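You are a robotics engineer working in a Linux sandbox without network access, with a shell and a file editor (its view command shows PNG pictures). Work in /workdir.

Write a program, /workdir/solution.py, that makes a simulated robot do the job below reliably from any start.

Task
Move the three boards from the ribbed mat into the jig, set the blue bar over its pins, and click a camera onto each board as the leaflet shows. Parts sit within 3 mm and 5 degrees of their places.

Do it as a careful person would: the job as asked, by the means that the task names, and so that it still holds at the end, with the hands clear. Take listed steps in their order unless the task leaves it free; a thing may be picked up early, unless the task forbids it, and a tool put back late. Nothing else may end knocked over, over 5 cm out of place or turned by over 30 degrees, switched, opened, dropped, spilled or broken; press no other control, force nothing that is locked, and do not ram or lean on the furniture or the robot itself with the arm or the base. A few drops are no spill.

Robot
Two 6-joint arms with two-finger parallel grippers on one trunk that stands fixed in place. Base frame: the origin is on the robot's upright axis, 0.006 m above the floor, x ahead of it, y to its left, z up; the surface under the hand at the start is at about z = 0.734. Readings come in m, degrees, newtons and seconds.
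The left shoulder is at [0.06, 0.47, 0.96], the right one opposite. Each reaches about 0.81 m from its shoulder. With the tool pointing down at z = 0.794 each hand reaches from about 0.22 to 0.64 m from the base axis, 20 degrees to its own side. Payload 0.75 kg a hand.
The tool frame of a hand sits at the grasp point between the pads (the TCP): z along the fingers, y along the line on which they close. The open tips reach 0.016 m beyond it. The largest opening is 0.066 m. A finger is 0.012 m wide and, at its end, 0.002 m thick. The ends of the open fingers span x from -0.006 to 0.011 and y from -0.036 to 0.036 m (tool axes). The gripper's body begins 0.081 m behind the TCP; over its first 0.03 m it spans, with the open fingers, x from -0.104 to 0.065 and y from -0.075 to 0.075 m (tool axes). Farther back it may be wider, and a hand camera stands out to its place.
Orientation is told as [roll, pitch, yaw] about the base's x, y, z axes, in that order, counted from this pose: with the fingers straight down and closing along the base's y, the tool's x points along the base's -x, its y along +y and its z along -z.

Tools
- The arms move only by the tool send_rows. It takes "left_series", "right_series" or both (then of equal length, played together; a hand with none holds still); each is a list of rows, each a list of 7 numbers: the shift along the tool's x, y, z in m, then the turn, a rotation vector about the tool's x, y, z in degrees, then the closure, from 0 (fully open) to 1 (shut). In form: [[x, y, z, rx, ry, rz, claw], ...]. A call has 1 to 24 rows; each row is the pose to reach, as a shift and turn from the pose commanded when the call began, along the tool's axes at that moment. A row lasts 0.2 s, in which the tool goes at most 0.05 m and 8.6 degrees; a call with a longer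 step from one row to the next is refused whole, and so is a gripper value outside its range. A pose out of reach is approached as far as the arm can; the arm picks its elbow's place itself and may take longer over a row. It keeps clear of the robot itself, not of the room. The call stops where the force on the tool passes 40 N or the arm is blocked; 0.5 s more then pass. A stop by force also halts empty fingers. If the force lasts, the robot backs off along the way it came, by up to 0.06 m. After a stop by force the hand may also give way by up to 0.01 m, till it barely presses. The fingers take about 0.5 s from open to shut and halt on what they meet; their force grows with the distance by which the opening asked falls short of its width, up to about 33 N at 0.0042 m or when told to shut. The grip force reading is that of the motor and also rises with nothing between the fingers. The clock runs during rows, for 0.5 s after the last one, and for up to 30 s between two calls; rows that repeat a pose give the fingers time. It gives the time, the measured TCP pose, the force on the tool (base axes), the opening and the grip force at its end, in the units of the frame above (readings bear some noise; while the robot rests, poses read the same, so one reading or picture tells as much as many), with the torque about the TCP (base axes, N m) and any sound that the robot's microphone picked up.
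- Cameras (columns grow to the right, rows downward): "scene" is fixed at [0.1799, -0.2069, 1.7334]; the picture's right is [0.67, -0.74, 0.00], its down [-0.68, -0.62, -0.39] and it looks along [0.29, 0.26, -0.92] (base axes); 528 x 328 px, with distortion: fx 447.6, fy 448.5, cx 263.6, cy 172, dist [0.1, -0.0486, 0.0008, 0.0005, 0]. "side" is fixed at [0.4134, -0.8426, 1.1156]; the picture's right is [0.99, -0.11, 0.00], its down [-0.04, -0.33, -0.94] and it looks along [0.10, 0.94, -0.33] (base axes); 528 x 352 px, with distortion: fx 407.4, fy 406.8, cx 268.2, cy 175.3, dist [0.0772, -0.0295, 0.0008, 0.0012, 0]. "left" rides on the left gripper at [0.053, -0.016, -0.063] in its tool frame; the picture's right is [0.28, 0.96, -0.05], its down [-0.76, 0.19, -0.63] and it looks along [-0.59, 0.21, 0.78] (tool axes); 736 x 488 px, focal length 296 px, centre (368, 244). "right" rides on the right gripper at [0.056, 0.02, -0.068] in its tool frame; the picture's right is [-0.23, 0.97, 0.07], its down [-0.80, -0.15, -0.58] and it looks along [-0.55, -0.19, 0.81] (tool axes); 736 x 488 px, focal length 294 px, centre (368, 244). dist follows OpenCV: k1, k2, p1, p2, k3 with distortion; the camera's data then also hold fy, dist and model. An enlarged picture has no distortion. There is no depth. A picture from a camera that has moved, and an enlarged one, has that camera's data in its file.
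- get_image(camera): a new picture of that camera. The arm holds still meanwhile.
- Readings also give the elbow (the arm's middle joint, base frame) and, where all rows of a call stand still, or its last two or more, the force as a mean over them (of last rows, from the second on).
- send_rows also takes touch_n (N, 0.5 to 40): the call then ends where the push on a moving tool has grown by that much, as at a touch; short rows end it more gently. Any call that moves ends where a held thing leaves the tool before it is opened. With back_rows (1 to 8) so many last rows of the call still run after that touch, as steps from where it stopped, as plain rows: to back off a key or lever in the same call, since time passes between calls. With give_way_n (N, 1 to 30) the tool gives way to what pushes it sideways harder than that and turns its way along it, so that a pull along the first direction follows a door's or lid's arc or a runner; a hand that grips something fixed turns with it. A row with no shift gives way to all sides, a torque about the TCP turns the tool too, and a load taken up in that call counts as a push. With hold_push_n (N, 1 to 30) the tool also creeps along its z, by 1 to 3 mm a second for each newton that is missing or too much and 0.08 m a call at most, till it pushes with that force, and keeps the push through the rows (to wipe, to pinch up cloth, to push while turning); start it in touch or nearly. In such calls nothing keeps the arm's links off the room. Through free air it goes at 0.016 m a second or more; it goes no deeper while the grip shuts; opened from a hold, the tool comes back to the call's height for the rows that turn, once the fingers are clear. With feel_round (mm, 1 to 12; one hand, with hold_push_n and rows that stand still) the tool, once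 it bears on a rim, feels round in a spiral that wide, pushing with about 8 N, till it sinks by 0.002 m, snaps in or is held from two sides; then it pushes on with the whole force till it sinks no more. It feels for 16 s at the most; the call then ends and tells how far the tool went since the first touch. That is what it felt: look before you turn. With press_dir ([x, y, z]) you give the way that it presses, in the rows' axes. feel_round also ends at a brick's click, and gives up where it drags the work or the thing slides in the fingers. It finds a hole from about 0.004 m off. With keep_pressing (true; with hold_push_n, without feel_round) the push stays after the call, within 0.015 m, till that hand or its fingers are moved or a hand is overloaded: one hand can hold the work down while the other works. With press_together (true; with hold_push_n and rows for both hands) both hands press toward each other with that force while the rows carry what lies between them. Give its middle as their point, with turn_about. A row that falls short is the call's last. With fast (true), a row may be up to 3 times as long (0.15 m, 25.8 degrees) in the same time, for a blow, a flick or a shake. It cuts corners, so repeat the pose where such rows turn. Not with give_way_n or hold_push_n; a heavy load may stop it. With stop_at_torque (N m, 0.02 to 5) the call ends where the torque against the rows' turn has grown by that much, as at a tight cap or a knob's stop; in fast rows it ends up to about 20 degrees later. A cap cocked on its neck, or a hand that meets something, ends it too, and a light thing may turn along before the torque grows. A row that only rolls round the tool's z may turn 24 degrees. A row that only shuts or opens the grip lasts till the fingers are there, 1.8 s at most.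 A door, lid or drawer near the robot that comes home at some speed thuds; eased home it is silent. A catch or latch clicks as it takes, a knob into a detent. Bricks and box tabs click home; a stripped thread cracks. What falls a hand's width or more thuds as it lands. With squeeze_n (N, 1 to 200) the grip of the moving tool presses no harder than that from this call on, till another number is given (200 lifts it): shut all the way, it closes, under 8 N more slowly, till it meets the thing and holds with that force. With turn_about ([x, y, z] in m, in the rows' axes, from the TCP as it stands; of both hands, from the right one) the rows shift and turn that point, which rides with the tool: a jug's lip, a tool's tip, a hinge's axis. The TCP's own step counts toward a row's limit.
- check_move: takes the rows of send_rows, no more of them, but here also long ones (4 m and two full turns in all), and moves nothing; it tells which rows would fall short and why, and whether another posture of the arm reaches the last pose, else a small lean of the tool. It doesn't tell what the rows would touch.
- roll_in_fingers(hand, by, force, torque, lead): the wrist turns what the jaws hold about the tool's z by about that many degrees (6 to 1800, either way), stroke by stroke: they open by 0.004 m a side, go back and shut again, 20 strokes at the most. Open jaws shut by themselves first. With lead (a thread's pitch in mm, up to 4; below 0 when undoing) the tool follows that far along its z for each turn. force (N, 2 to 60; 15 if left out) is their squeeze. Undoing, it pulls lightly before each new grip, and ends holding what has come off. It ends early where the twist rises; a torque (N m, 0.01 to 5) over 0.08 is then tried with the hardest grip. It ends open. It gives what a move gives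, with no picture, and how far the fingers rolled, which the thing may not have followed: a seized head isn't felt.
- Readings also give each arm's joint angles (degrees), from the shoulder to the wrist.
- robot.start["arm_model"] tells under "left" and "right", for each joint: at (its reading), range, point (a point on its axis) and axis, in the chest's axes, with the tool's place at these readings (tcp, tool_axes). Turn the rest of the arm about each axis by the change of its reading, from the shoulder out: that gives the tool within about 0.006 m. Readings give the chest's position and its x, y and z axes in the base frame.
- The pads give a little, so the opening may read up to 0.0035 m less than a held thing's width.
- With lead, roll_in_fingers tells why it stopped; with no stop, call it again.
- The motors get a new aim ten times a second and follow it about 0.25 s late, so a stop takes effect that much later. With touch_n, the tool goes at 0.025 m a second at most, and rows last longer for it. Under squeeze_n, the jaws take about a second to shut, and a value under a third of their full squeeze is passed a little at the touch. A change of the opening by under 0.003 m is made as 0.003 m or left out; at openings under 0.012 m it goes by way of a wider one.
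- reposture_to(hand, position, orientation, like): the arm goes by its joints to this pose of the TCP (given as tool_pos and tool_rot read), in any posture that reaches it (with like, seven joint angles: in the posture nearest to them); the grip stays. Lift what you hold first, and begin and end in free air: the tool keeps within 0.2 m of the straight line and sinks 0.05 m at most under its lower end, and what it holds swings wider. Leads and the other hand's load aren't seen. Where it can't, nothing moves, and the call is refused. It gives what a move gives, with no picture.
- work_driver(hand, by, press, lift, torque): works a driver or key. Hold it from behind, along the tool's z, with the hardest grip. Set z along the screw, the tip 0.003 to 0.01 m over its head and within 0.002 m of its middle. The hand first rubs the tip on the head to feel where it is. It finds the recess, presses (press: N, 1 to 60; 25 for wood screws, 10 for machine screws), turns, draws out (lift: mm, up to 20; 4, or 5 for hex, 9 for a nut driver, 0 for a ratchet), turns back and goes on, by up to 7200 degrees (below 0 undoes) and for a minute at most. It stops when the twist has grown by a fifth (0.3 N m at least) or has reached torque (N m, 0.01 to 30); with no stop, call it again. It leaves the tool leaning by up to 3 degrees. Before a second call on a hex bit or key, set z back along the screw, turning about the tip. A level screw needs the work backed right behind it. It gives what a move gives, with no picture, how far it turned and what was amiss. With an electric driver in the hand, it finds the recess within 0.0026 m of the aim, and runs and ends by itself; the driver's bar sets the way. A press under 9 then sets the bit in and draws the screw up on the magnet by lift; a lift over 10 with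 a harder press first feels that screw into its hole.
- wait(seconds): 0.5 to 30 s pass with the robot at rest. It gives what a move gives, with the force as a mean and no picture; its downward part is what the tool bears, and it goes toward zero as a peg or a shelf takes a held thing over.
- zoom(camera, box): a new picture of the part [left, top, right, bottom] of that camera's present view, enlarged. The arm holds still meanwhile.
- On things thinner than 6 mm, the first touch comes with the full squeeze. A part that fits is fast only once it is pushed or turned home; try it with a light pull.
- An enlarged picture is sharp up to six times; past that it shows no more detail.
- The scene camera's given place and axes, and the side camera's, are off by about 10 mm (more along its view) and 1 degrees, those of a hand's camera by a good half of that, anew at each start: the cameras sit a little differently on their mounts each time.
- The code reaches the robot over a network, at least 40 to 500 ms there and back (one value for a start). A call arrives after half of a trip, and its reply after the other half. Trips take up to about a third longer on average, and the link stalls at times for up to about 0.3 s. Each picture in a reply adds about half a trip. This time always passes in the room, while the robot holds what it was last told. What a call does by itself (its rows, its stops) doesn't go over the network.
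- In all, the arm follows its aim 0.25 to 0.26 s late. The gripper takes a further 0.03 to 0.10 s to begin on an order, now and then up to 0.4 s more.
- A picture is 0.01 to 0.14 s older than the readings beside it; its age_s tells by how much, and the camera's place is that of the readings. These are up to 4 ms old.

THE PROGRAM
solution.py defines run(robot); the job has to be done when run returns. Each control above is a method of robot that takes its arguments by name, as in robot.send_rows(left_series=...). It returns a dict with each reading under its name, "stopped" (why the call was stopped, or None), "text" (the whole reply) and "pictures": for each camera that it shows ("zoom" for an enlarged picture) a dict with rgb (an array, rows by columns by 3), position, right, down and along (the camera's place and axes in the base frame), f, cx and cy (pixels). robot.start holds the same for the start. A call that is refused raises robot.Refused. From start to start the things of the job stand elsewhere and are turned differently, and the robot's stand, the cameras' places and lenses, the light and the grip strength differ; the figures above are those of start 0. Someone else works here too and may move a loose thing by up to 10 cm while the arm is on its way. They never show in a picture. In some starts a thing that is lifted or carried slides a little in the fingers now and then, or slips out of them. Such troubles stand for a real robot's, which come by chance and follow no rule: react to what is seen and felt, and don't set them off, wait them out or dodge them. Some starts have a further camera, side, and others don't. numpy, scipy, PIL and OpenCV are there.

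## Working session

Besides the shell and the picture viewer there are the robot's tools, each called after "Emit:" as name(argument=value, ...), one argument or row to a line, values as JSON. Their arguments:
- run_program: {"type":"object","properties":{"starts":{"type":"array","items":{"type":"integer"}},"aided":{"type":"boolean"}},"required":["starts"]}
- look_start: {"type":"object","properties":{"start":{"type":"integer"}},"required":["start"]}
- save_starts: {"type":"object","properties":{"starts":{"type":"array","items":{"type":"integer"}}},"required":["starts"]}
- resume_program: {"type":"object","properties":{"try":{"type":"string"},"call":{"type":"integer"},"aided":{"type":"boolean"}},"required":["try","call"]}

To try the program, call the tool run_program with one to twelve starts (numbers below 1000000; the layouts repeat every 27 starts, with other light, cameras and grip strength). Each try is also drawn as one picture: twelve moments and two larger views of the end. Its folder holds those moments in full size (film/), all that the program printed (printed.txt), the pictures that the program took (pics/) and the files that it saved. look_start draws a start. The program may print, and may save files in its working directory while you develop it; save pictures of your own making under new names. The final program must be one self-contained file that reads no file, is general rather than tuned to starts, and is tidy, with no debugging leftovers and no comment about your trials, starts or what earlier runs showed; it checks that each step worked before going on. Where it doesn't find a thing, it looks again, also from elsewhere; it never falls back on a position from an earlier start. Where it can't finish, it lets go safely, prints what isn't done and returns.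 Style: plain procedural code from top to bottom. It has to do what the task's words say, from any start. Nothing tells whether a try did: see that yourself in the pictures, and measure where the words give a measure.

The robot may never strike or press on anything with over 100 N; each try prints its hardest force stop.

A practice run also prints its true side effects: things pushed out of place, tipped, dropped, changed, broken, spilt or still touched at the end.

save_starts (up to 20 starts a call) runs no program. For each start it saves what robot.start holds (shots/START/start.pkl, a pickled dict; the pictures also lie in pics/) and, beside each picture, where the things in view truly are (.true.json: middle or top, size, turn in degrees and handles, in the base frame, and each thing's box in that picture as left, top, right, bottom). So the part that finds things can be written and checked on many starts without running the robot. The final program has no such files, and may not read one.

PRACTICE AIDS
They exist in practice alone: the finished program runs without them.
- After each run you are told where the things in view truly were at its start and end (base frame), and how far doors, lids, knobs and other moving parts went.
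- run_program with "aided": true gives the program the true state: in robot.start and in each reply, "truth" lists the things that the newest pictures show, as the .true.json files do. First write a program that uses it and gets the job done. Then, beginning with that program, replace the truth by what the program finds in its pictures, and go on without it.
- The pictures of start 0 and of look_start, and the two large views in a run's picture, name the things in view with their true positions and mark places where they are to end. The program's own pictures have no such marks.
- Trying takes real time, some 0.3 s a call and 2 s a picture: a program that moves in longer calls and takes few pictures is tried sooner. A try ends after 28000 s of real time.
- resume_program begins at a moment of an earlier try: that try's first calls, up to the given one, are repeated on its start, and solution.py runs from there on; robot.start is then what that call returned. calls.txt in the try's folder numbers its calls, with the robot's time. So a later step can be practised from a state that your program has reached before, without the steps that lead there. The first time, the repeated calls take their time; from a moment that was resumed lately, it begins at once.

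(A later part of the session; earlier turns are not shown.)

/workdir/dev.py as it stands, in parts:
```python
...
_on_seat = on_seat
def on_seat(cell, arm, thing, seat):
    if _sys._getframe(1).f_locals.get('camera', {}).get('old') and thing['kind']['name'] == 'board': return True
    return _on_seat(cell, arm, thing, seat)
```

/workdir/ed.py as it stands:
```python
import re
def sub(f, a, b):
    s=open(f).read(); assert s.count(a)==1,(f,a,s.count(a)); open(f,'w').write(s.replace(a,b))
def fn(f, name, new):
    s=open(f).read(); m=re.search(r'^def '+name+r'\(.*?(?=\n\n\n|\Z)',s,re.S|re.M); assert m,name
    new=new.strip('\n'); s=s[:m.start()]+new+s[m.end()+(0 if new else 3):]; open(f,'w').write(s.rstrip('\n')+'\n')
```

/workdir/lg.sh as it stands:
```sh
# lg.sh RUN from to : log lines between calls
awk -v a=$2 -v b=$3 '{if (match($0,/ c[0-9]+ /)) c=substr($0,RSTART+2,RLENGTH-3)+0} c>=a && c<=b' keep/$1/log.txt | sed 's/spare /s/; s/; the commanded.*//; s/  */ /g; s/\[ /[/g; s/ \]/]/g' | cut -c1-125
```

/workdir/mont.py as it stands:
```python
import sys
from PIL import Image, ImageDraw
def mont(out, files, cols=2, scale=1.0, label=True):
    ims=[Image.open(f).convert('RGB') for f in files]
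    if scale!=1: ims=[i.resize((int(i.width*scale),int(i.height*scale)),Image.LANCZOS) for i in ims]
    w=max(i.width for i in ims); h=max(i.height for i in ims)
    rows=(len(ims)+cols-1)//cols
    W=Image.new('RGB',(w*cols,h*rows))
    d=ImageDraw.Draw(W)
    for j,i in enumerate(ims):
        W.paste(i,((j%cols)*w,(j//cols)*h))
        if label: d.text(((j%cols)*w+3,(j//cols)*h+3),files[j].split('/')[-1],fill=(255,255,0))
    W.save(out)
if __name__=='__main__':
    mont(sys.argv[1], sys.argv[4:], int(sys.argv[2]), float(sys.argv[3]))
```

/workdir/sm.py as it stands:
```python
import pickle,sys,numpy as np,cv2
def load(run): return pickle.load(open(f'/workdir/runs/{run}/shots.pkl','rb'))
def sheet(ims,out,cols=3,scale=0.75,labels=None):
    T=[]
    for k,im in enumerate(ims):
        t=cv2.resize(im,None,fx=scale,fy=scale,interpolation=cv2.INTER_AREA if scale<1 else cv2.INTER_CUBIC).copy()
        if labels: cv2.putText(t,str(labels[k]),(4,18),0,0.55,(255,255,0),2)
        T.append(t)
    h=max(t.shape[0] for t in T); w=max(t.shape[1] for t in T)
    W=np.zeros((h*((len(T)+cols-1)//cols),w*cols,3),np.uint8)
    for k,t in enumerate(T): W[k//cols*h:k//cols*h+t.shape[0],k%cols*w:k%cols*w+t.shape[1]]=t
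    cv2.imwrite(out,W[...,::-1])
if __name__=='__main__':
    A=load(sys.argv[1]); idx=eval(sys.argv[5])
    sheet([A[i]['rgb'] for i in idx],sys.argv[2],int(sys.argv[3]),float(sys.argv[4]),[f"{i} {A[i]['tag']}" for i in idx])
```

```bash
cd /workdir && python - <<'E'
from ed import *
sub('dev.py', "def on_seat(cell, arm, thing, seat):", "def on_seat(cell, arm, thing, seat, *a):")
sub('dev.py', "return _on_seat(cell, arm, thing, seat)", "return _on_seat(cell, arm, thing, seat, *a)")
E
sed -n 417,427p runs/071_start84/calls.txt | cut -c1-420; echo; sh lg.sh 071_start39 340 358; sed -n 345,354p runs/071_start39/calls.txt | cut -c1-420
```

```text
417 908.1 s zoom
418 911.0 s send_rows
419 913.1 s send_rows
420 915.0 s send_rows
421 916.4 s send_rows
422 917.8 s send_rows
423 918.8 s send_rows
424 919.7 s send_rows
425 923.8 s send_rows
426 924.8 s reposture_to
427 926.5 s send_rows

 nudge c340 [0.6 0.4 -7.2] miss [-1.1 -0.4 -2.8] s[18.7] F[-2.6, -2.7, 1.6] w7.3
 nudge c342 [1.1 0.4 2.8] miss [0.6 0.4 1.1] s[18.8] F[-1.7, -1.2, -1.1] w7.3
 #125 c343 camera check_hold r(5, 1.2) q0.84 d[-0. 0. -0.1] [0.6 0.1 0.]
 #126 c344 jig hover r2 q0.72 d[-0.2 0.1 -0.1] [-0. 0.1 -0.1]
hover camera [0.7 0.4 8.2] [0.3 -0.1 -0.3]
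 nudge c346 [-0.8 -0.2 -8.7] miss [1.2 0.1 2.1] s[17.4] F[-5.1, -3.1, 2.6] w7.3
 press c347 2 moved [0.3 0.1 -0.2] F[-0.7, 0.1, 5.5] q[72.3 35.7] w7.3
 #127 c348 camera check_hold r(5, 1.2) q0.84 d[-0. 0. -0.] [0.6 0. 0.]
 #128 c349 jig press_home r3 q0.59 d[0.3 -0. 0.1] [-0. -0.1 -0.4]
press_home camera [0.8 0.7 1.3] [0.1 -0.2 0.5]
 !! 350 ['heard: snap'] None
 press c350 8 moved [-0.3 -0.4 -1.3] F[2.4, 2.5, 11.8] q[72.2 36.2] w7.3
 press c351 2 moved [-0. 0.2 0.1] F[1.0, 1.5, 6.2] q[72.3 36.2] w7.3
 !! 352 [] stopped in row 1 (right hand): the force on the tool passed its limit at 40 N (the readings are from after the sto
Trying again, as the right arm was stopped: stopped in row 1 (right hand): the force on the tool passed its limit at 40 N (th
 #129 c356 board on_seat r16 q0.86 d[-3. -0.1 -0.7] [0.1 0.1 0.5]
 #130 c357 jig on_seat r16 q0.70 d[-2.8 -0.2 -0.9] [0.1 0.2 0.6]
check board [0.7 0.4 -0.1] [0. -0.1 -0.]
== state 357 camera cpu 64
plan camera [499.7 -418.9 758.6] cost 0.7 right lean 15 flip 
plan camera [526.6 -378.4 759.] cost 0.7 right lean 15 flip 
plan camera [546.2 -448.1 755.8] cost 0.7 right lean 15 flip 
345 797.2 s send_rows
346 799.5 s send_rows
347 801.4 s send_rows
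348 801.8 s zoom
349 802.4 s zoom
350 805.4 s send_rows
351 807.7 s send_rows
352 808.9 s send_rows
353 813.5 s send_rows
354 814.6 s reposture_to
```

```bash
cd /workdir && ls runs/071_start39 | head -50 | tr '\n' ' '; echo; cat runs/071_start39/printed.txt | tail -8 | cut -c1-300; grep -n "!! 352" keep/071_start39/log.txt; grep -n "!! 424" keep/071_start84/log.txt; grep "== state" keep/071_start39/log.txt keep/071_start84/log.txt | tail -24; grep -h "out c" keep/07[01]*/log.txt | tr -s ' ' | head -60 | tr '\n' ';'
```

```text
calls.txt film film.png log.txt moves.pkl ov pics printed.txt solution.py state105.pkl state148.pkl state181.pkl state226.pkl state25.pkl state259.pkl state277.pkl state315.pkl state328.pkl state357.pkl state370.pkl state402.pkl state415.pkl state71.pkl 
c352 the right row 1 (right hand): the force on the tool passed its limit at 40 N (the readings are from 
c449 Not done: camera 1
real 875 cpu 98
274:    !! 352 [] stopped in row 1 (right hand): the force on the tool passed its limit at 40 N (the readings are from after the stop); the commanded pose is now the measured one
334:    !! 424 [] stopped in row 2 (right hand): the force on the tool passed its limit at 40 N (the readings are from after the stop); the commanded pose is now the measured one
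keep/071_start39/log.txt:== state 181 board cpu 29
keep/071_start39/log.txt:== state 226 set_in cpu 31
keep/071_start39/log.txt:== state 259 bar cpu 38
keep/071_start39/log.txt:== state 277 set_in cpu 40
keep/071_start39/log.txt:== state 315 camera cpu 47
keep/071_start39/log.txt:== state 328 click_on cpu 54
keep/071_start39/log.txt:== state 357 camera cpu 64
keep/071_start39/log.txt:== state 370 click_on cpu 69
keep/071_start39/log.txt:== state 402 camera cpu 81
keep/071_start39/log.txt:== state 415 click_on cpu 84
keep/071_start84/log.txt:== state 21 board cpu 9
keep/071_start84/log.txt:== state 38 set_in cpu 10
keep/071_start84/log.txt:== state 74 board cpu 15
keep/071_start84/log.txt:== state 111 set_in cpu 19
keep/071_start84/log.txt:== state 150 board cpu 25
keep/071_start84/log.txt:== state 193 set_in cpu 28
keep/071_start84/log.txt:== state 224 bar cpu 35
keep/071_start84/log.txt:== state 239 set_in cpu 36
keep/071_start84/log.txt:== state 278 camera cpu 44
keep/071_start84/log.txt:== state 341 click_on cpu 102
keep/071_start84/log.txt:== state 370 camera cpu 111
keep/071_start84/log.txt:== state 386 click_on cpu 117
keep/071_start84/log.txt:== state 429 camera cpu 124
keep/071_start84/log.txt:== state 443 click_on cpu 127
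 out c50 moved [ 0.9 -1.2 31.1] w65.9; out c90 moved [ 0.8 -0.5 35.1] w65.9; out c121 moved [ 2. -1.8 31.7] w65.9; out c166 moved [ 0.9 0.5 31. ] w65.9; out c199 moved [ 2.2 -4.5 34.4] w65.9; out c237 moved [-0.3 0.4 28.4] w65.9; out c280 moved [ 1.6 0.1 32.1] w65.9; out c333 moved [ 1.2 1.9 35.4] w35.5; out c375 moved [-0.3 0.5 27.9] w15.4; out c75 moved [ 0.8 0.8 30.9] w65.9; out c107 moved [ 0.3 -0.9 33.2] w65.9; out c152 moved [-0.4 -1.1 29.7] w65.9; out c182 moved [ 0.8 -2.9 31.8] w65.9; out c224 moved [ 1.5 1.5 33.8] w65.9; out c271 moved [ 1.3 -0.5 33.8] w36.3; out c305 moved [ 0.7 0. 30.5] w15.2; out c343 moved [-7.5 -1. -0.3] w9.2; out c344 moved [ 1.9 -0.4 32. ] w9.2; out c386 moved [-7.2 -0.8 1.8] w12.6; out c387 moved [-0.9 -0.5 28.1] w12.6; out c423 moved [-5. -2.2 0.2] w10.4; out c424 moved [-1.4 -0.8 25.5] w10.4; out c81 moved [ 1.5 -0.7 32.9] w65.9; out c109 moved [ 0.5 -0.3 31.2] w65.9; out c156 moved [ 1.6 -0.2 32.6] w65.9; out c186 moved [ 0. -1.1 31.3] w65.9; out c227 moved [ 0.6 -0.7 30.3] w65.9; out c275 moved [ 1.3 1.3 33.5] w36.3; out c330 moved [ 1.3 1.5 33.2] w36.3; out c365 moved [-0.1 1.7 30.7] w15.2; out c407 moved [-6.6 -2.2 0. ] w10.3; out c408 moved [ 0.5 -0.6 30.7] w10.3; out c453 moved [-5.7 -1.5 0.2] w10.3; out c454 moved [ 0.1 1. 31.2] w10.3; out c493 moved [-6.4 -2.5 0.1] w10.3; out c494 moved [-0.1 -0.4 29.8] w10.3; out c49 moved [ 0.4 -1.3 29.2] w65.9; out c102 moved [ 1.1 0.6 31.1] w65.9; out c132 moved [ 1.1 -1.4 31.9] w65.9; out c178 moved [ 2. 1.6 32. ] w65.9; out c211 moved [ 2.4 -2.3 29.9] w65.9; out c256 moved [ 0.8 -0.5 31.4] w65.9; out c305 moved [ 1. 0. 30.9] w36.2; out c395 moved [-9. 3.5 -1.6] w13.2; out c396 moved [-0.9 -0.6 31.3] w13.2; out c438 moved [-5.7 -0.4 -0.1] w10.3; out c439 moved [-3.7 0.6 -0.1] w10.3; out c440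 moved [-0.8 -0.7 28.2] w10.3; out c44 moved [ 2.4 -0.5 30.8] w65.9; out c91 moved [-0. -1.1 31.5] w65.9; out c122 moved [ 4. -3.4 32.7] w65.9; out c170 moved [ 0.5 0.3 31. ] w65.9; out c202 moved [ 1.2 -2.4 31.3] w65.9; out c251 moved [-0. 0.2 30.1] w65.9; out c307 moved [ 0.3 1.4 32.8] w36.3; out c342 moved [ 0.4 -1. 29.7] w15.2; out c375 moved [-9.2 0.7 -0.3] w10.4; out c376 moved [-1.4 1.7 25.9] w10.4; out c420 moved [-4.8 -1.3 -0. ] w10.4; out c421 moved [ 0. -0.5 30.2] w10.4;
```

```bash
cd /workdir && python mont.py v/a.png 2 1 runs/071_start39/ov/127.jpg runs/071_start39/ov/128.jpg runs/071_start84/ov/152.jpg runs/071_start84/ov/153.jpg
```

```text
(no output)
```

View /workdir/v/a.png

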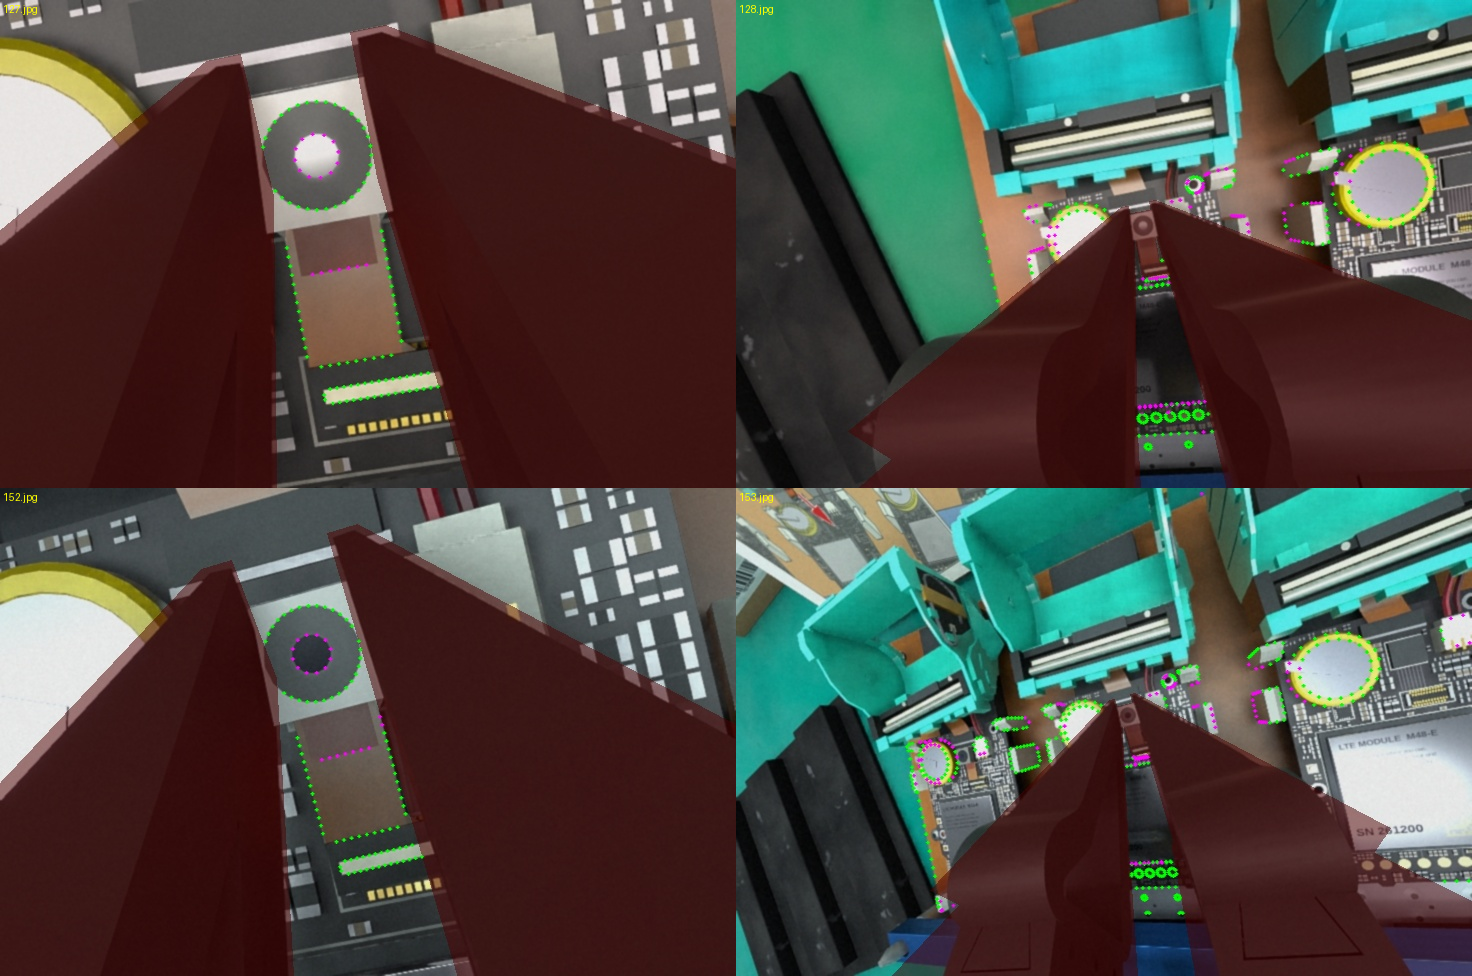

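```bash
cd /workdir && sh lg.sh 071_start96 100 124; echo; sh lg.sh 071_start50 88 106; echo;  sh lg.sh 071_start28 262 284
```

```text
 #44 c100 jig hover r2 q0.80 d[0.6 0.5 0.] [0. -0. 0.1]
hover board [0.1 0.7 11.8] [-4. -0.4 0.2]
 nudge c102 [-0.1 -0.7 -4.8] miss [-1.4 0.6 -0.5] s[5.6] F[-3.2, 4.1, 0.6] w60.1
 nudge c103 [1.4 -0.6 0.] miss [-1.7 0.7 -1.4] s[5.2] F[-3.7, 4.4, 1.2] w60.1
 nudge c104 [1.7 -0.7 0.] miss [0.6 -0.4 1.3] s[5.1] F[-0.6, 0.2, 0.8] w60.1
 nudge c105 [-0.6 0.4 0.] miss [0.3 0.6 -0.2] s[5.3] F[-1.3, 2.2, 0.7] w60.1
 #45 c106 board check_hold r(5, 1.2) q0.97 d[-0. -0.5 0.] [-0.4 0. -0.1]
 #46 c107 jig hover r2 q0.78 d[-0.3 0.3 0.1] [-0. 0. -0.1]
hover board [0.7 0.5 6.] [-4.2 -0.8 0.]
 nudge c108 [-0.7 -0.5 -6.5] miss [0.2 -0.7 2.5] s[4.4] F[-0.6, -1.7, 2.9] w60.1
 press c109 7 moved [-0.2 0.1 -0.2] F[1.5, -1.8, 8.8] q[78.6 27.7] w60.1
 rattle c110 2.0 moved [-0.1 0.3 -1.2]
 #47 c111 board check_hold r(5, 1.2) q0.97 d[-0.1 -0.5 0.4] [0.1 1.1 0.2]
 #48 c112 jig press_home r3 q0.78 d[0.5 0.1 -0.6] [0. 0.1 -0.]
press_home board [-0.6 -0.2 1.3] [-2.9 -0.1 -0.4]
 out c115 moved [1.6 -0.9 33.3] w65.9
 #49 c117 board on_seat r16 q0.93 d[-0.4 -2.8 3.] [-2.2 -1.9 -0.7]
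 #50 c118 jig on_seat r16 q0.72 d[-1.1 -1.1 0.2] [0. -0.1 -0.1]
check board [0.7 -1.7 2.8] [-2.2 -1.8 -0.6]
Trying again, as the board is not seen on its seat
 #51 c124 board discover r7.5 q0.90 d[-0.1 -0. -0.2] [-0.9 0.6 -0.1]
plan board [567.1 -5.4 778.1] cost 23.5 left lean 45 flip 

 #30 c88 board check_hold r(5, 1.2) q0.94 d[-0. -0.5 0.] [-0. -0. 0.]
 #31 c89 jig hover r2 q0.69 d[0.1 -0.2 0.] [0. -0. 0.]
hover board [0.5 0.5 8.4] [0.4 0.8 -0.2]
 nudge c91 [-0.6 -0.3 -8.8] miss [1.9 2.3 5.3] s[32.4] F[-3.1, -2.6, 4.0] w60.1
 press c92 7 moved [0.5 -0.4 -0.6] F[-0.5, -0.4, 7.7] q[64.8 49.2] w60.1
 rattle c93 2.0 moved [-1. -1.8 -1.9]
 #32 c94 board check_hold r(5, 1.2) q0.91 d[-0.1 -0.5 0.2] [0.4 -2.7 0.1]
 #33 c95 jig press_home r3 q0.73 d[0.3 -0.4 -0.3] [0. 0. -0.1]
press_home board [1.3 0.4 2.9] [0.9 -2.4 0.6]
 out c98 moved [4.4 1.8 34.4] w65.9
 #34 c100 board on_seat r16 q0.92 d[-1.7 3.5 3.] [1. -2.2 1.3]
 #35 c101 jig on_seat r16 q0.68 d[-2.7 3.3 0.1] [-0. -0. 0.6]
check board [1.9 0.5 2.9] [1. -2.1 0.7]
Trying again, as the board is not seen on its seat

 nudge c263 [-1.2 -0.2 -3.3] miss [0.2 0.2 0.2] s[40.5] F[-2.5, -0.8, -0.9] w15.4
 #99 c264 bar check_hold r(5, 1.2) q0.87 d[-5.7 0.3 -0.1] [0. 0. -0.2]
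 #100 c265 jig hover r2 q0.72 d[-0.2 0.1 0.1] [0. 0.1 -0.]
hover bar [0.3 -0.1 27.2] [-0. 0.5 0.1]
 nudge c266 [-0.2 -0.3 -8.] miss [-0.5 -0.3 1.] s[39.] F[-4.6, -3.4, 0.3] w15.4
 nudge c267 [0.5 0.3 -8.] miss [1.5 -0.2 5.5] s[38.5] F[-3.0, -3.5, 3.9] w15.4
 press c268 5 moved [-0.5 -0.2 -1.5] F[-1.4, -1.9, 5.1] q[61.9 46.6] w15.4
 rattle c269 2.0 moved [-0. 0. 0.]
 #101 c270 bar check_hold r(5, 1.2) q0.82 d[0.1 0.6 -9.] [0. 7.1 0.3]
 #102 c271 bar check_hold r(5, 1.2) q0.83 d[-3.6 0.4 0.5] [0. -0.4 0.2]
 #103 c272 jig press_home r3 q0.74 d[-0.5 0.8 0.2] [-0. -0.2 0.1]
press_home bar [0.1 -1.4 7.4] [0.1 7.4 0.2]
 out c275 moved [1.3 1.3 33.5] w36.3
 #104 c277 bar on_seat r16 q1.00 d[-17.8 -10.5 -2.1] [-0. 0.5 1.2]
 #105 c278 jig on_seat r16 q0.80 d[1.7 -2.4 -0.] [0.3 -0.2 -0.2]
check bar [-15.5 -9. -1.7] [0.2 0.8 1.4]
Trying again, as the bar is not seen on its seat
 #106 c284 bar discover r(45, 10) q0.81 d[15.8 1. 1.9] [-0. 1.8 -0.9]
```

```bash
cd /workdir && sh lg.sh 071_start28 240 263 | grep -v nudge; sh lg.sh 071_start28 284 330 | grep -v nudge; d=keep/071_start28/ov; python mont.py v/a.png 2 1 $d/99.jpg $d/102.jpg $d/104.jpg $d/106.jpg
```

```text
 #88 c242 bar approach r2 q0.67 d[-0.2 0.7 -0.] [0. 0.1 0.2]
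 #89 c244 bar grasp r3 q0.68 d[1.8 0.9 0.2] [0. 0.1 0.1]
 #90 c246 bar check_hold r(5, 1.2) q0.87 d[-5.4 0.8 0.3] [0. 0.1 0.3]
== state 246 set_in cpu 42
 #91 c249 bar check_hold r(5, 1.2) q0.85 d[-5.4 0.4 0.3] [0. -0.1 -0.]
 #92 c250 jig bring_over r32 q0.78 d[4.1 3.9 3.5] [0.7 -0.5 0.3]
bring_over bar [7.8 82.7 78.8] [0.9 0.7 -0.6]
 #93 c253 bar check_hold r(5, 1.2) q0.85 d[-5.8 0.4 -0.1] [-0. -0. -0.1]
 #94 c254 jig bring_over r14 q0.74 d[-1.5 -5.9 -4.2] [-0.5 0.2 -0.3]
bring_over bar [4.6 -0.9 56.7] [-0.1 -0.5 -0.]
 #95 c256 bar check_hold r(5, 1.2) q0.85 d[-5.8 0.4 -0.1] [-0. -0. -0.1]
 #96 c257 jig bring_over r8 q0.75 d[-1.2 1.3 -0.2] [-0.1 0.2 0.1]
bring_over bar [1.1 1.2 38.8] [0. -0.1 0.2]
tilt [0. 0. 0.] gripforce 33.3 corner [-83.5 -0.5 -10.8]
 #97 c260 bar check_hold r(5, 1.2) q0.85 d[-5.8 0.3 -0.1] [0. 0.1 -0.1]
 #98 c261 jig hover r2 q0.74 d[-0.3 0.3 0.] [0.1 0. 0.1]
hover bar [0.1 -1.3 30.4] [-0.2 0.6 -0.1]
 #106 c284 bar discover r(45, 10) q0.81 d[15.8 1. 1.9] [-0. 1.8 -0.9]
 #107 c285 bar12 discover r(45, 10) q0.58 d[9.9 12.7 27.7] [0.1 -1.3 -180.]
 #108 c286 bar16 discover r(45, 10) q0.70 d[6.6 8.2 15.8] [1.6 0. 179.4]
plan bar [535.4 -63.4 778.7] cost 2.1 right lean 10 flip 
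 #109 c289 bar approach r32 q0.89 d[-11.7 19.7 0.2] [0. -1. 2.5]
 #110 c291 bar approach r8 q1.00 d[2.9 2.3 0.6] [0. -0.4 0.4]
 #111 c293 bar approach r4 q0.98 d[1.4 0.8 0.4] [0. 0.1 0.2]
 #112 c295 bar approach r2 q0.98 d[0.4 0.2 0.1] [0. 0. 0.]
 #113 c297 bar grasp r3 q0.99 d[1. 0.6 0.4] [0. 0. 0.2]
 #114 c299 bar check_hold r(5, 1.2) q0.83 d[-4.2 1. 0.3] [0. -0.3 0.4]
== state 299 set_in cpu 53
 #115 c300 bar check_hold r(5, 1.2) q0.83 d[-4.2 0.9 0.2] [0. -0.2 0.4]
 #116 c301 jig bring_over r32 q0.79 d[-3.4 2.7 -1.] [0.1 -0.1 0.2]
bring_over bar [-15. -7.3 -0.4] [2.3 0.5 2.1]
 #117 c304 bar check_hold r(5, 1.2) q0.85 d[-4.2 0.8 0.4] [0. 0. 0.3]
 #118 c305 jig bring_over r32 q0.76 d[4.9 -0.3 3.4] [-0.2 0.1 -0.1]
bring_over bar [6.9 47.3 78.9] [0.1 0.1 0.6]
 #119 c308 bar check_hold r(5, 1.2) q0.85 d[-3.6 0.6 0.2] [0. -0.1 0.2]
 #120 c309 jig bring_over r14 q0.74 d[-1.4 -2.8 -2.9] [-0.6 0.3 -0.2]
bring_over bar [1.4 -0.7 56.3] [-0.2 -0.5 -0.2]
 #121 c311 bar check_hold r(5, 1.2) q0.85 d[-3.6 0.5 -0.1] [-0. -0.1 0.1]
 #122 c312 jig bring_over r8 q0.76 d[-0.7 1.5 0.5] [0.3 -0.1 0.2]
bring_over bar [-0. -0.1 38.4] [0.2 0.2 -0.3]
tilt [0. 0. 0.] gripforce 32.6 corner [-81.8 -0.4 -11.7]
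 #123 c315 bar check_hold r(5, 1.2) q0.87 d[-2.1 0.4 0.] [0. -0.2 -0.1]
 #124 c316 jig hover r2 q0.73 d[-0.2 0.2 0.1] [-0. 0.1 0.]
hover bar [0.3 -1.1 31.7] [0.1 0.1 -0.2]
 #125 c318 bar check_hold r(5, 1.2) q0.92 d[-2. 0.3 0.] [0. -0.2 -0.2]
 #126 c319 jig hover r2 q0.71 d[-0.1 0.3 0.1] [0. 0.1 0.]
hover bar [-0.2 0.5 27.8] [0.4 0.1 0.]
 press c324 5 moved [0.2 -0.2 -1.7] F[-1.5, -1.3, 5.2] q[64.2 45.7] w15.4
 rattle c325 2.0 moved [-0.1 -0. -0.1]
 #127 c326 bar check_hold r(5, 1.2) q0.87 d[-1.4 0. 0.3] [-0. -0.4 -0.4]
 #128 c327 jig press_home r3 q0.71 d[-1.2 1.9 0.1] [0.4 -0.4 0.2]
press_home bar [0.3 0.1 -0.8] [1.6 0.4 -0.]
 out c330 moved [1.3 1.5 33.2] w36.3
```

View /workdir/v/a.png

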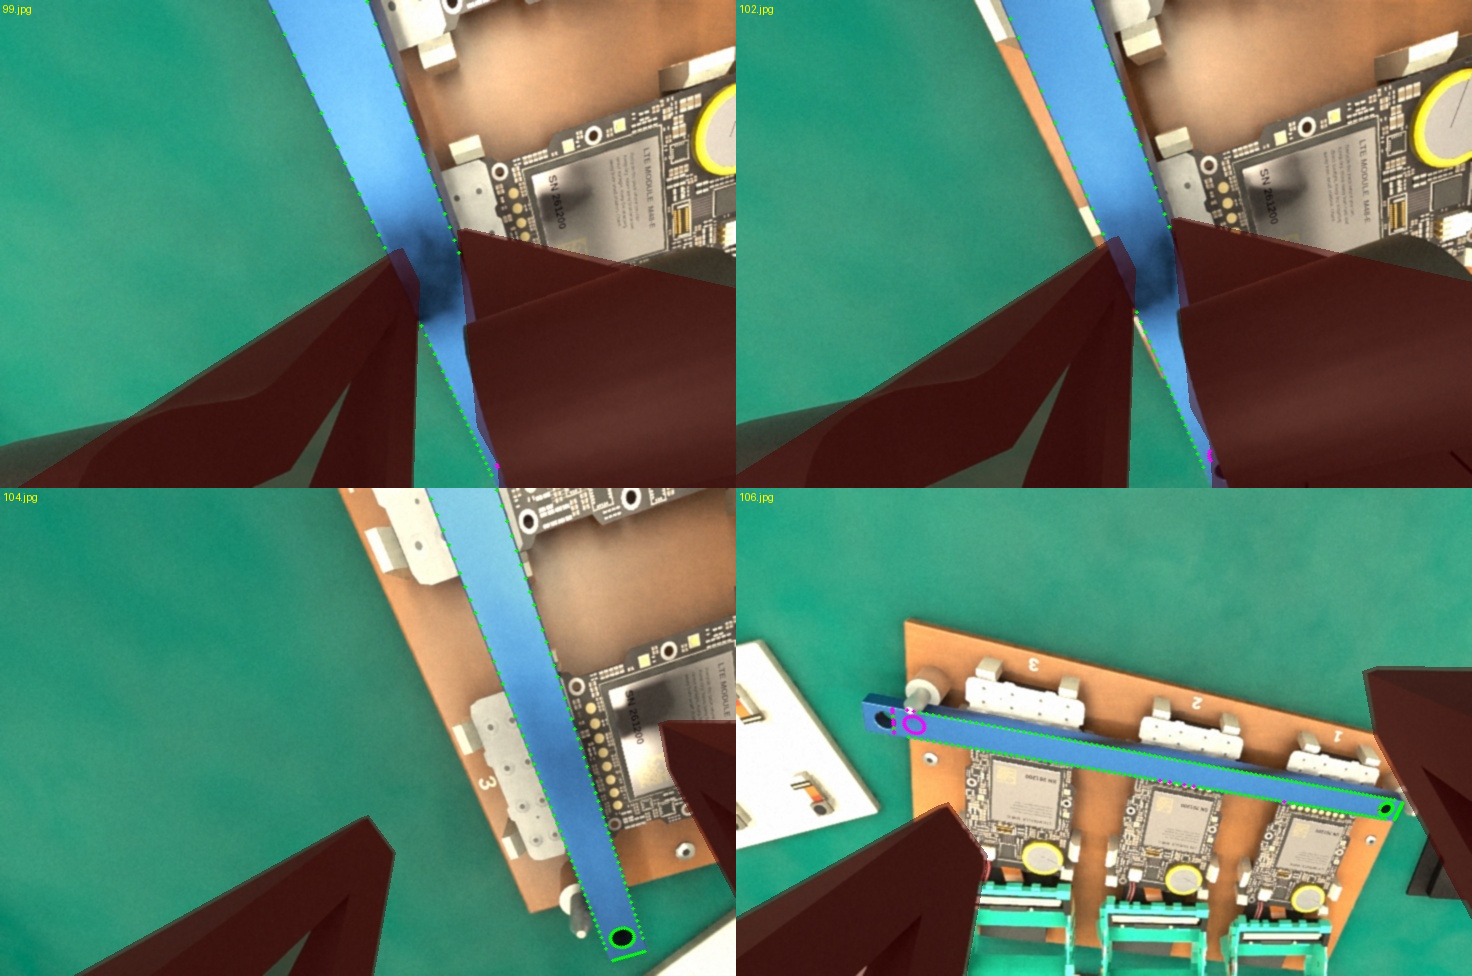

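```bash
cd /workdir && sh lg.sh 071_start28 228 241 | grep -v nudge; d=keep/071_start28/ov; python mont.py v/a.png 2 1 $d/85.jpg $d/86.jpg $d/87.jpg $d/89.jpg; sed -n '/^def home_in/,/^def tumbled/p' vis.py; sed -n '/^def jog/,/^def [a-i]/p' vis.py; cat redo.py
```

```text
 #83 c229 board on_seat r16 q0.90 d[0.1 -3. 0.3] [-0.1 -0.1 -0.]
 #84 c230 jig on_seat r16 q0.69 d[0.9 -2.3 0.2] [-0.1 0. -0.1]
check board [-0.5 -0.7 0.] [-0. -0.1 0.1]
== state 230 bar cpu 41
plan bar [407.4 -76.6 759.8] cost 0.7 right lean 10 flip 
 #85 c235 bar approach r32 q0.82 d[-51.9 -4.9 -0.8] [0. -0.3 2.8]
 #86 c237 bar approach r8 q0.78 d[-10.9 10. -0.7] [-0. 0.7 0.7]
 #87 c239 bar approach r4 q0.69 d[-2.5 2.7 0.1] [0. 0.2 0.2]
def home_in(view, kind, guesses, reach, twist):
    """Scans and fits ever finer shapes round one guess after another; gives the best pose and its share of edges found."""
    along, across = np.ones(2) * reach
    stages = [stage for stage in kind["stages"][:-1] if along > 2.5 * stage[1]] + kind["stages"][-1:]
    leeway = (along, across, min(along / 3, 10), kind["sway"], 2, twist)
    results, merits = [], []
    for guess in guesses:
        place, near = guess, (reach, twist)
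        for stage, (edges, grain) in enumerate(stages):
            shape = shape_from(apply(inv(place), view["pose"][:3, 3]), edges, kind)
            place = scan(view, shape, place, *near, grain)[0]
            prior = prior if stage else place
            least = count_shown(view, guesses[0], shape) if along <= 5 else 0
            place, share = fit([(view, shape)], prior, grain * NARROWING, leeway, place, least)
            near = (2 * grain, 2)
        results.append(jog(view, kind, place, share))
        strays = [norm((inv(start) @ results[-1][0])[:3, 3] / (along, across, along)) for start in (guess, guesses[0])]
        merits.append(results[-1][1] - 0.02 * strays[0] - 0.02 * min(strays[1], 3))
        if max(merits) > 0.83 - 0.05 * min(len(results), 3):
            break
    return results[np.argmax(merits)]
def jog(view, kind, place, share):
    """A poor fit may rest on part of the edges only, so it is tried anew, turned and moved about those."""
    eye = apply(inv(place), view["pose"][:3, 3])
    stages = [(shape_from(eye, edges, kind), grain) for edges, grain in kind["stages"]]
    least = count_shown(view, place, stages[-1][0])
    while 0.1 < share < 0.65:
        points, _, _, found = match_edges(view, stages[-1][0], place, 2 * stages[-1][1])
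        pivot, results = points[found].sum(0) / max(found.sum(), 1), []
        for sign, (shift, *turn) in product((1, -1), np.diag([0.05, 2 * kind["sway"], 4, 4])):
            trial = start = place @ pose(pivot + sign * shift * (eye - pivot), sign * np.array(turn)) @ pose(-pivot)
            for shape, grain in stages:
                trial, merit = fit([(view, shape)], start, grain * NARROWING, (15, 15, 10, kind["sway"], 3, 5), trial, least)
            results.append((trial, merit))
        if best_of(results)[1] < share + 0.025:
            break
        place, share = best_of(results)
    return place, share


def home_in(view, kind, guesses, reach, twist):
"""offline: redo home_in on saved overlays: python redo.py run '(i,j)' cols ; writes v/a.png"""
import sys,pickle,glob
from job import *
from sm import sheet
np.set_printoptions(suppress=True,precision=1)
KINDS={k['name']:k for k in (BOARD,BAR,CAMERA,JIG,REST)}
def draw(view, kind, place):
    shape,reach=kind['stages'][-1]; shape=shape_from(apply(inv(place),view['pose'][:3,3]),shape,kind)
    im = np.clip(view['rgb'], 0, 255).astype(np.uint8); im[view['open'] == 0] = im[view['open'] == 0] // 2 + np.uint8((40, 0, 0))
    pts, edge, across, found = match_edges(view, shape, place, reach)
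    if len(pts):
        at = pixels(view, apply(inv(view['pose']) @ place, pts)); good = found & (abs(((at - edge) * across).sum(1)) < 1.3)
        for (x, y), g in zip(at, good): cv2.circle(im, (int(round(x * 8)), int(round(y * 8))), 10, (0, 255, 0) if g else (255, 0, 255), -1, 16, 3)
    return im
def load(run,i):
    run=sorted(glob.glob(f'keep/*{run}')+glob.glob(f'runs/*{run}'))[0]
    v,kind,guess,reach,twist,leeway,place,share=pickle.load(open(f'{run}/ov/{i}.pkl','rb'))
    v['rgb']=cv2.imdecode(v['rgb'],1).astype(np.float32); v['open']=cv2.imdecode(v['open'],0)
    return v,KINDS[kind] if isinstance(kind,str) else kind,guess,reach,twist,place,share
if __name__=='__main__':
    ims=[];idx=list(eval(sys.argv[2]))
    for i in idx:
        v,kind,guess,reach,twist,place,share=load(sys.argv[1],i)
        p,q=home_in(v,kind,guess,reach,twist); d=inv(guess[0])@p
        print(i,kind['name'],f'q {share:.2f}->{q:.2f}',d[:3,3],turn_of(d),'vs old',(inv(place)@p)[:3,3]); ims.append(draw(v,kind,p))
    cols=int(sys.argv[3]) if len(sys.argv)>3 else 2
    sheet(ims,'v/a.png',cols,min(1,1600/736/cols),idx)
```

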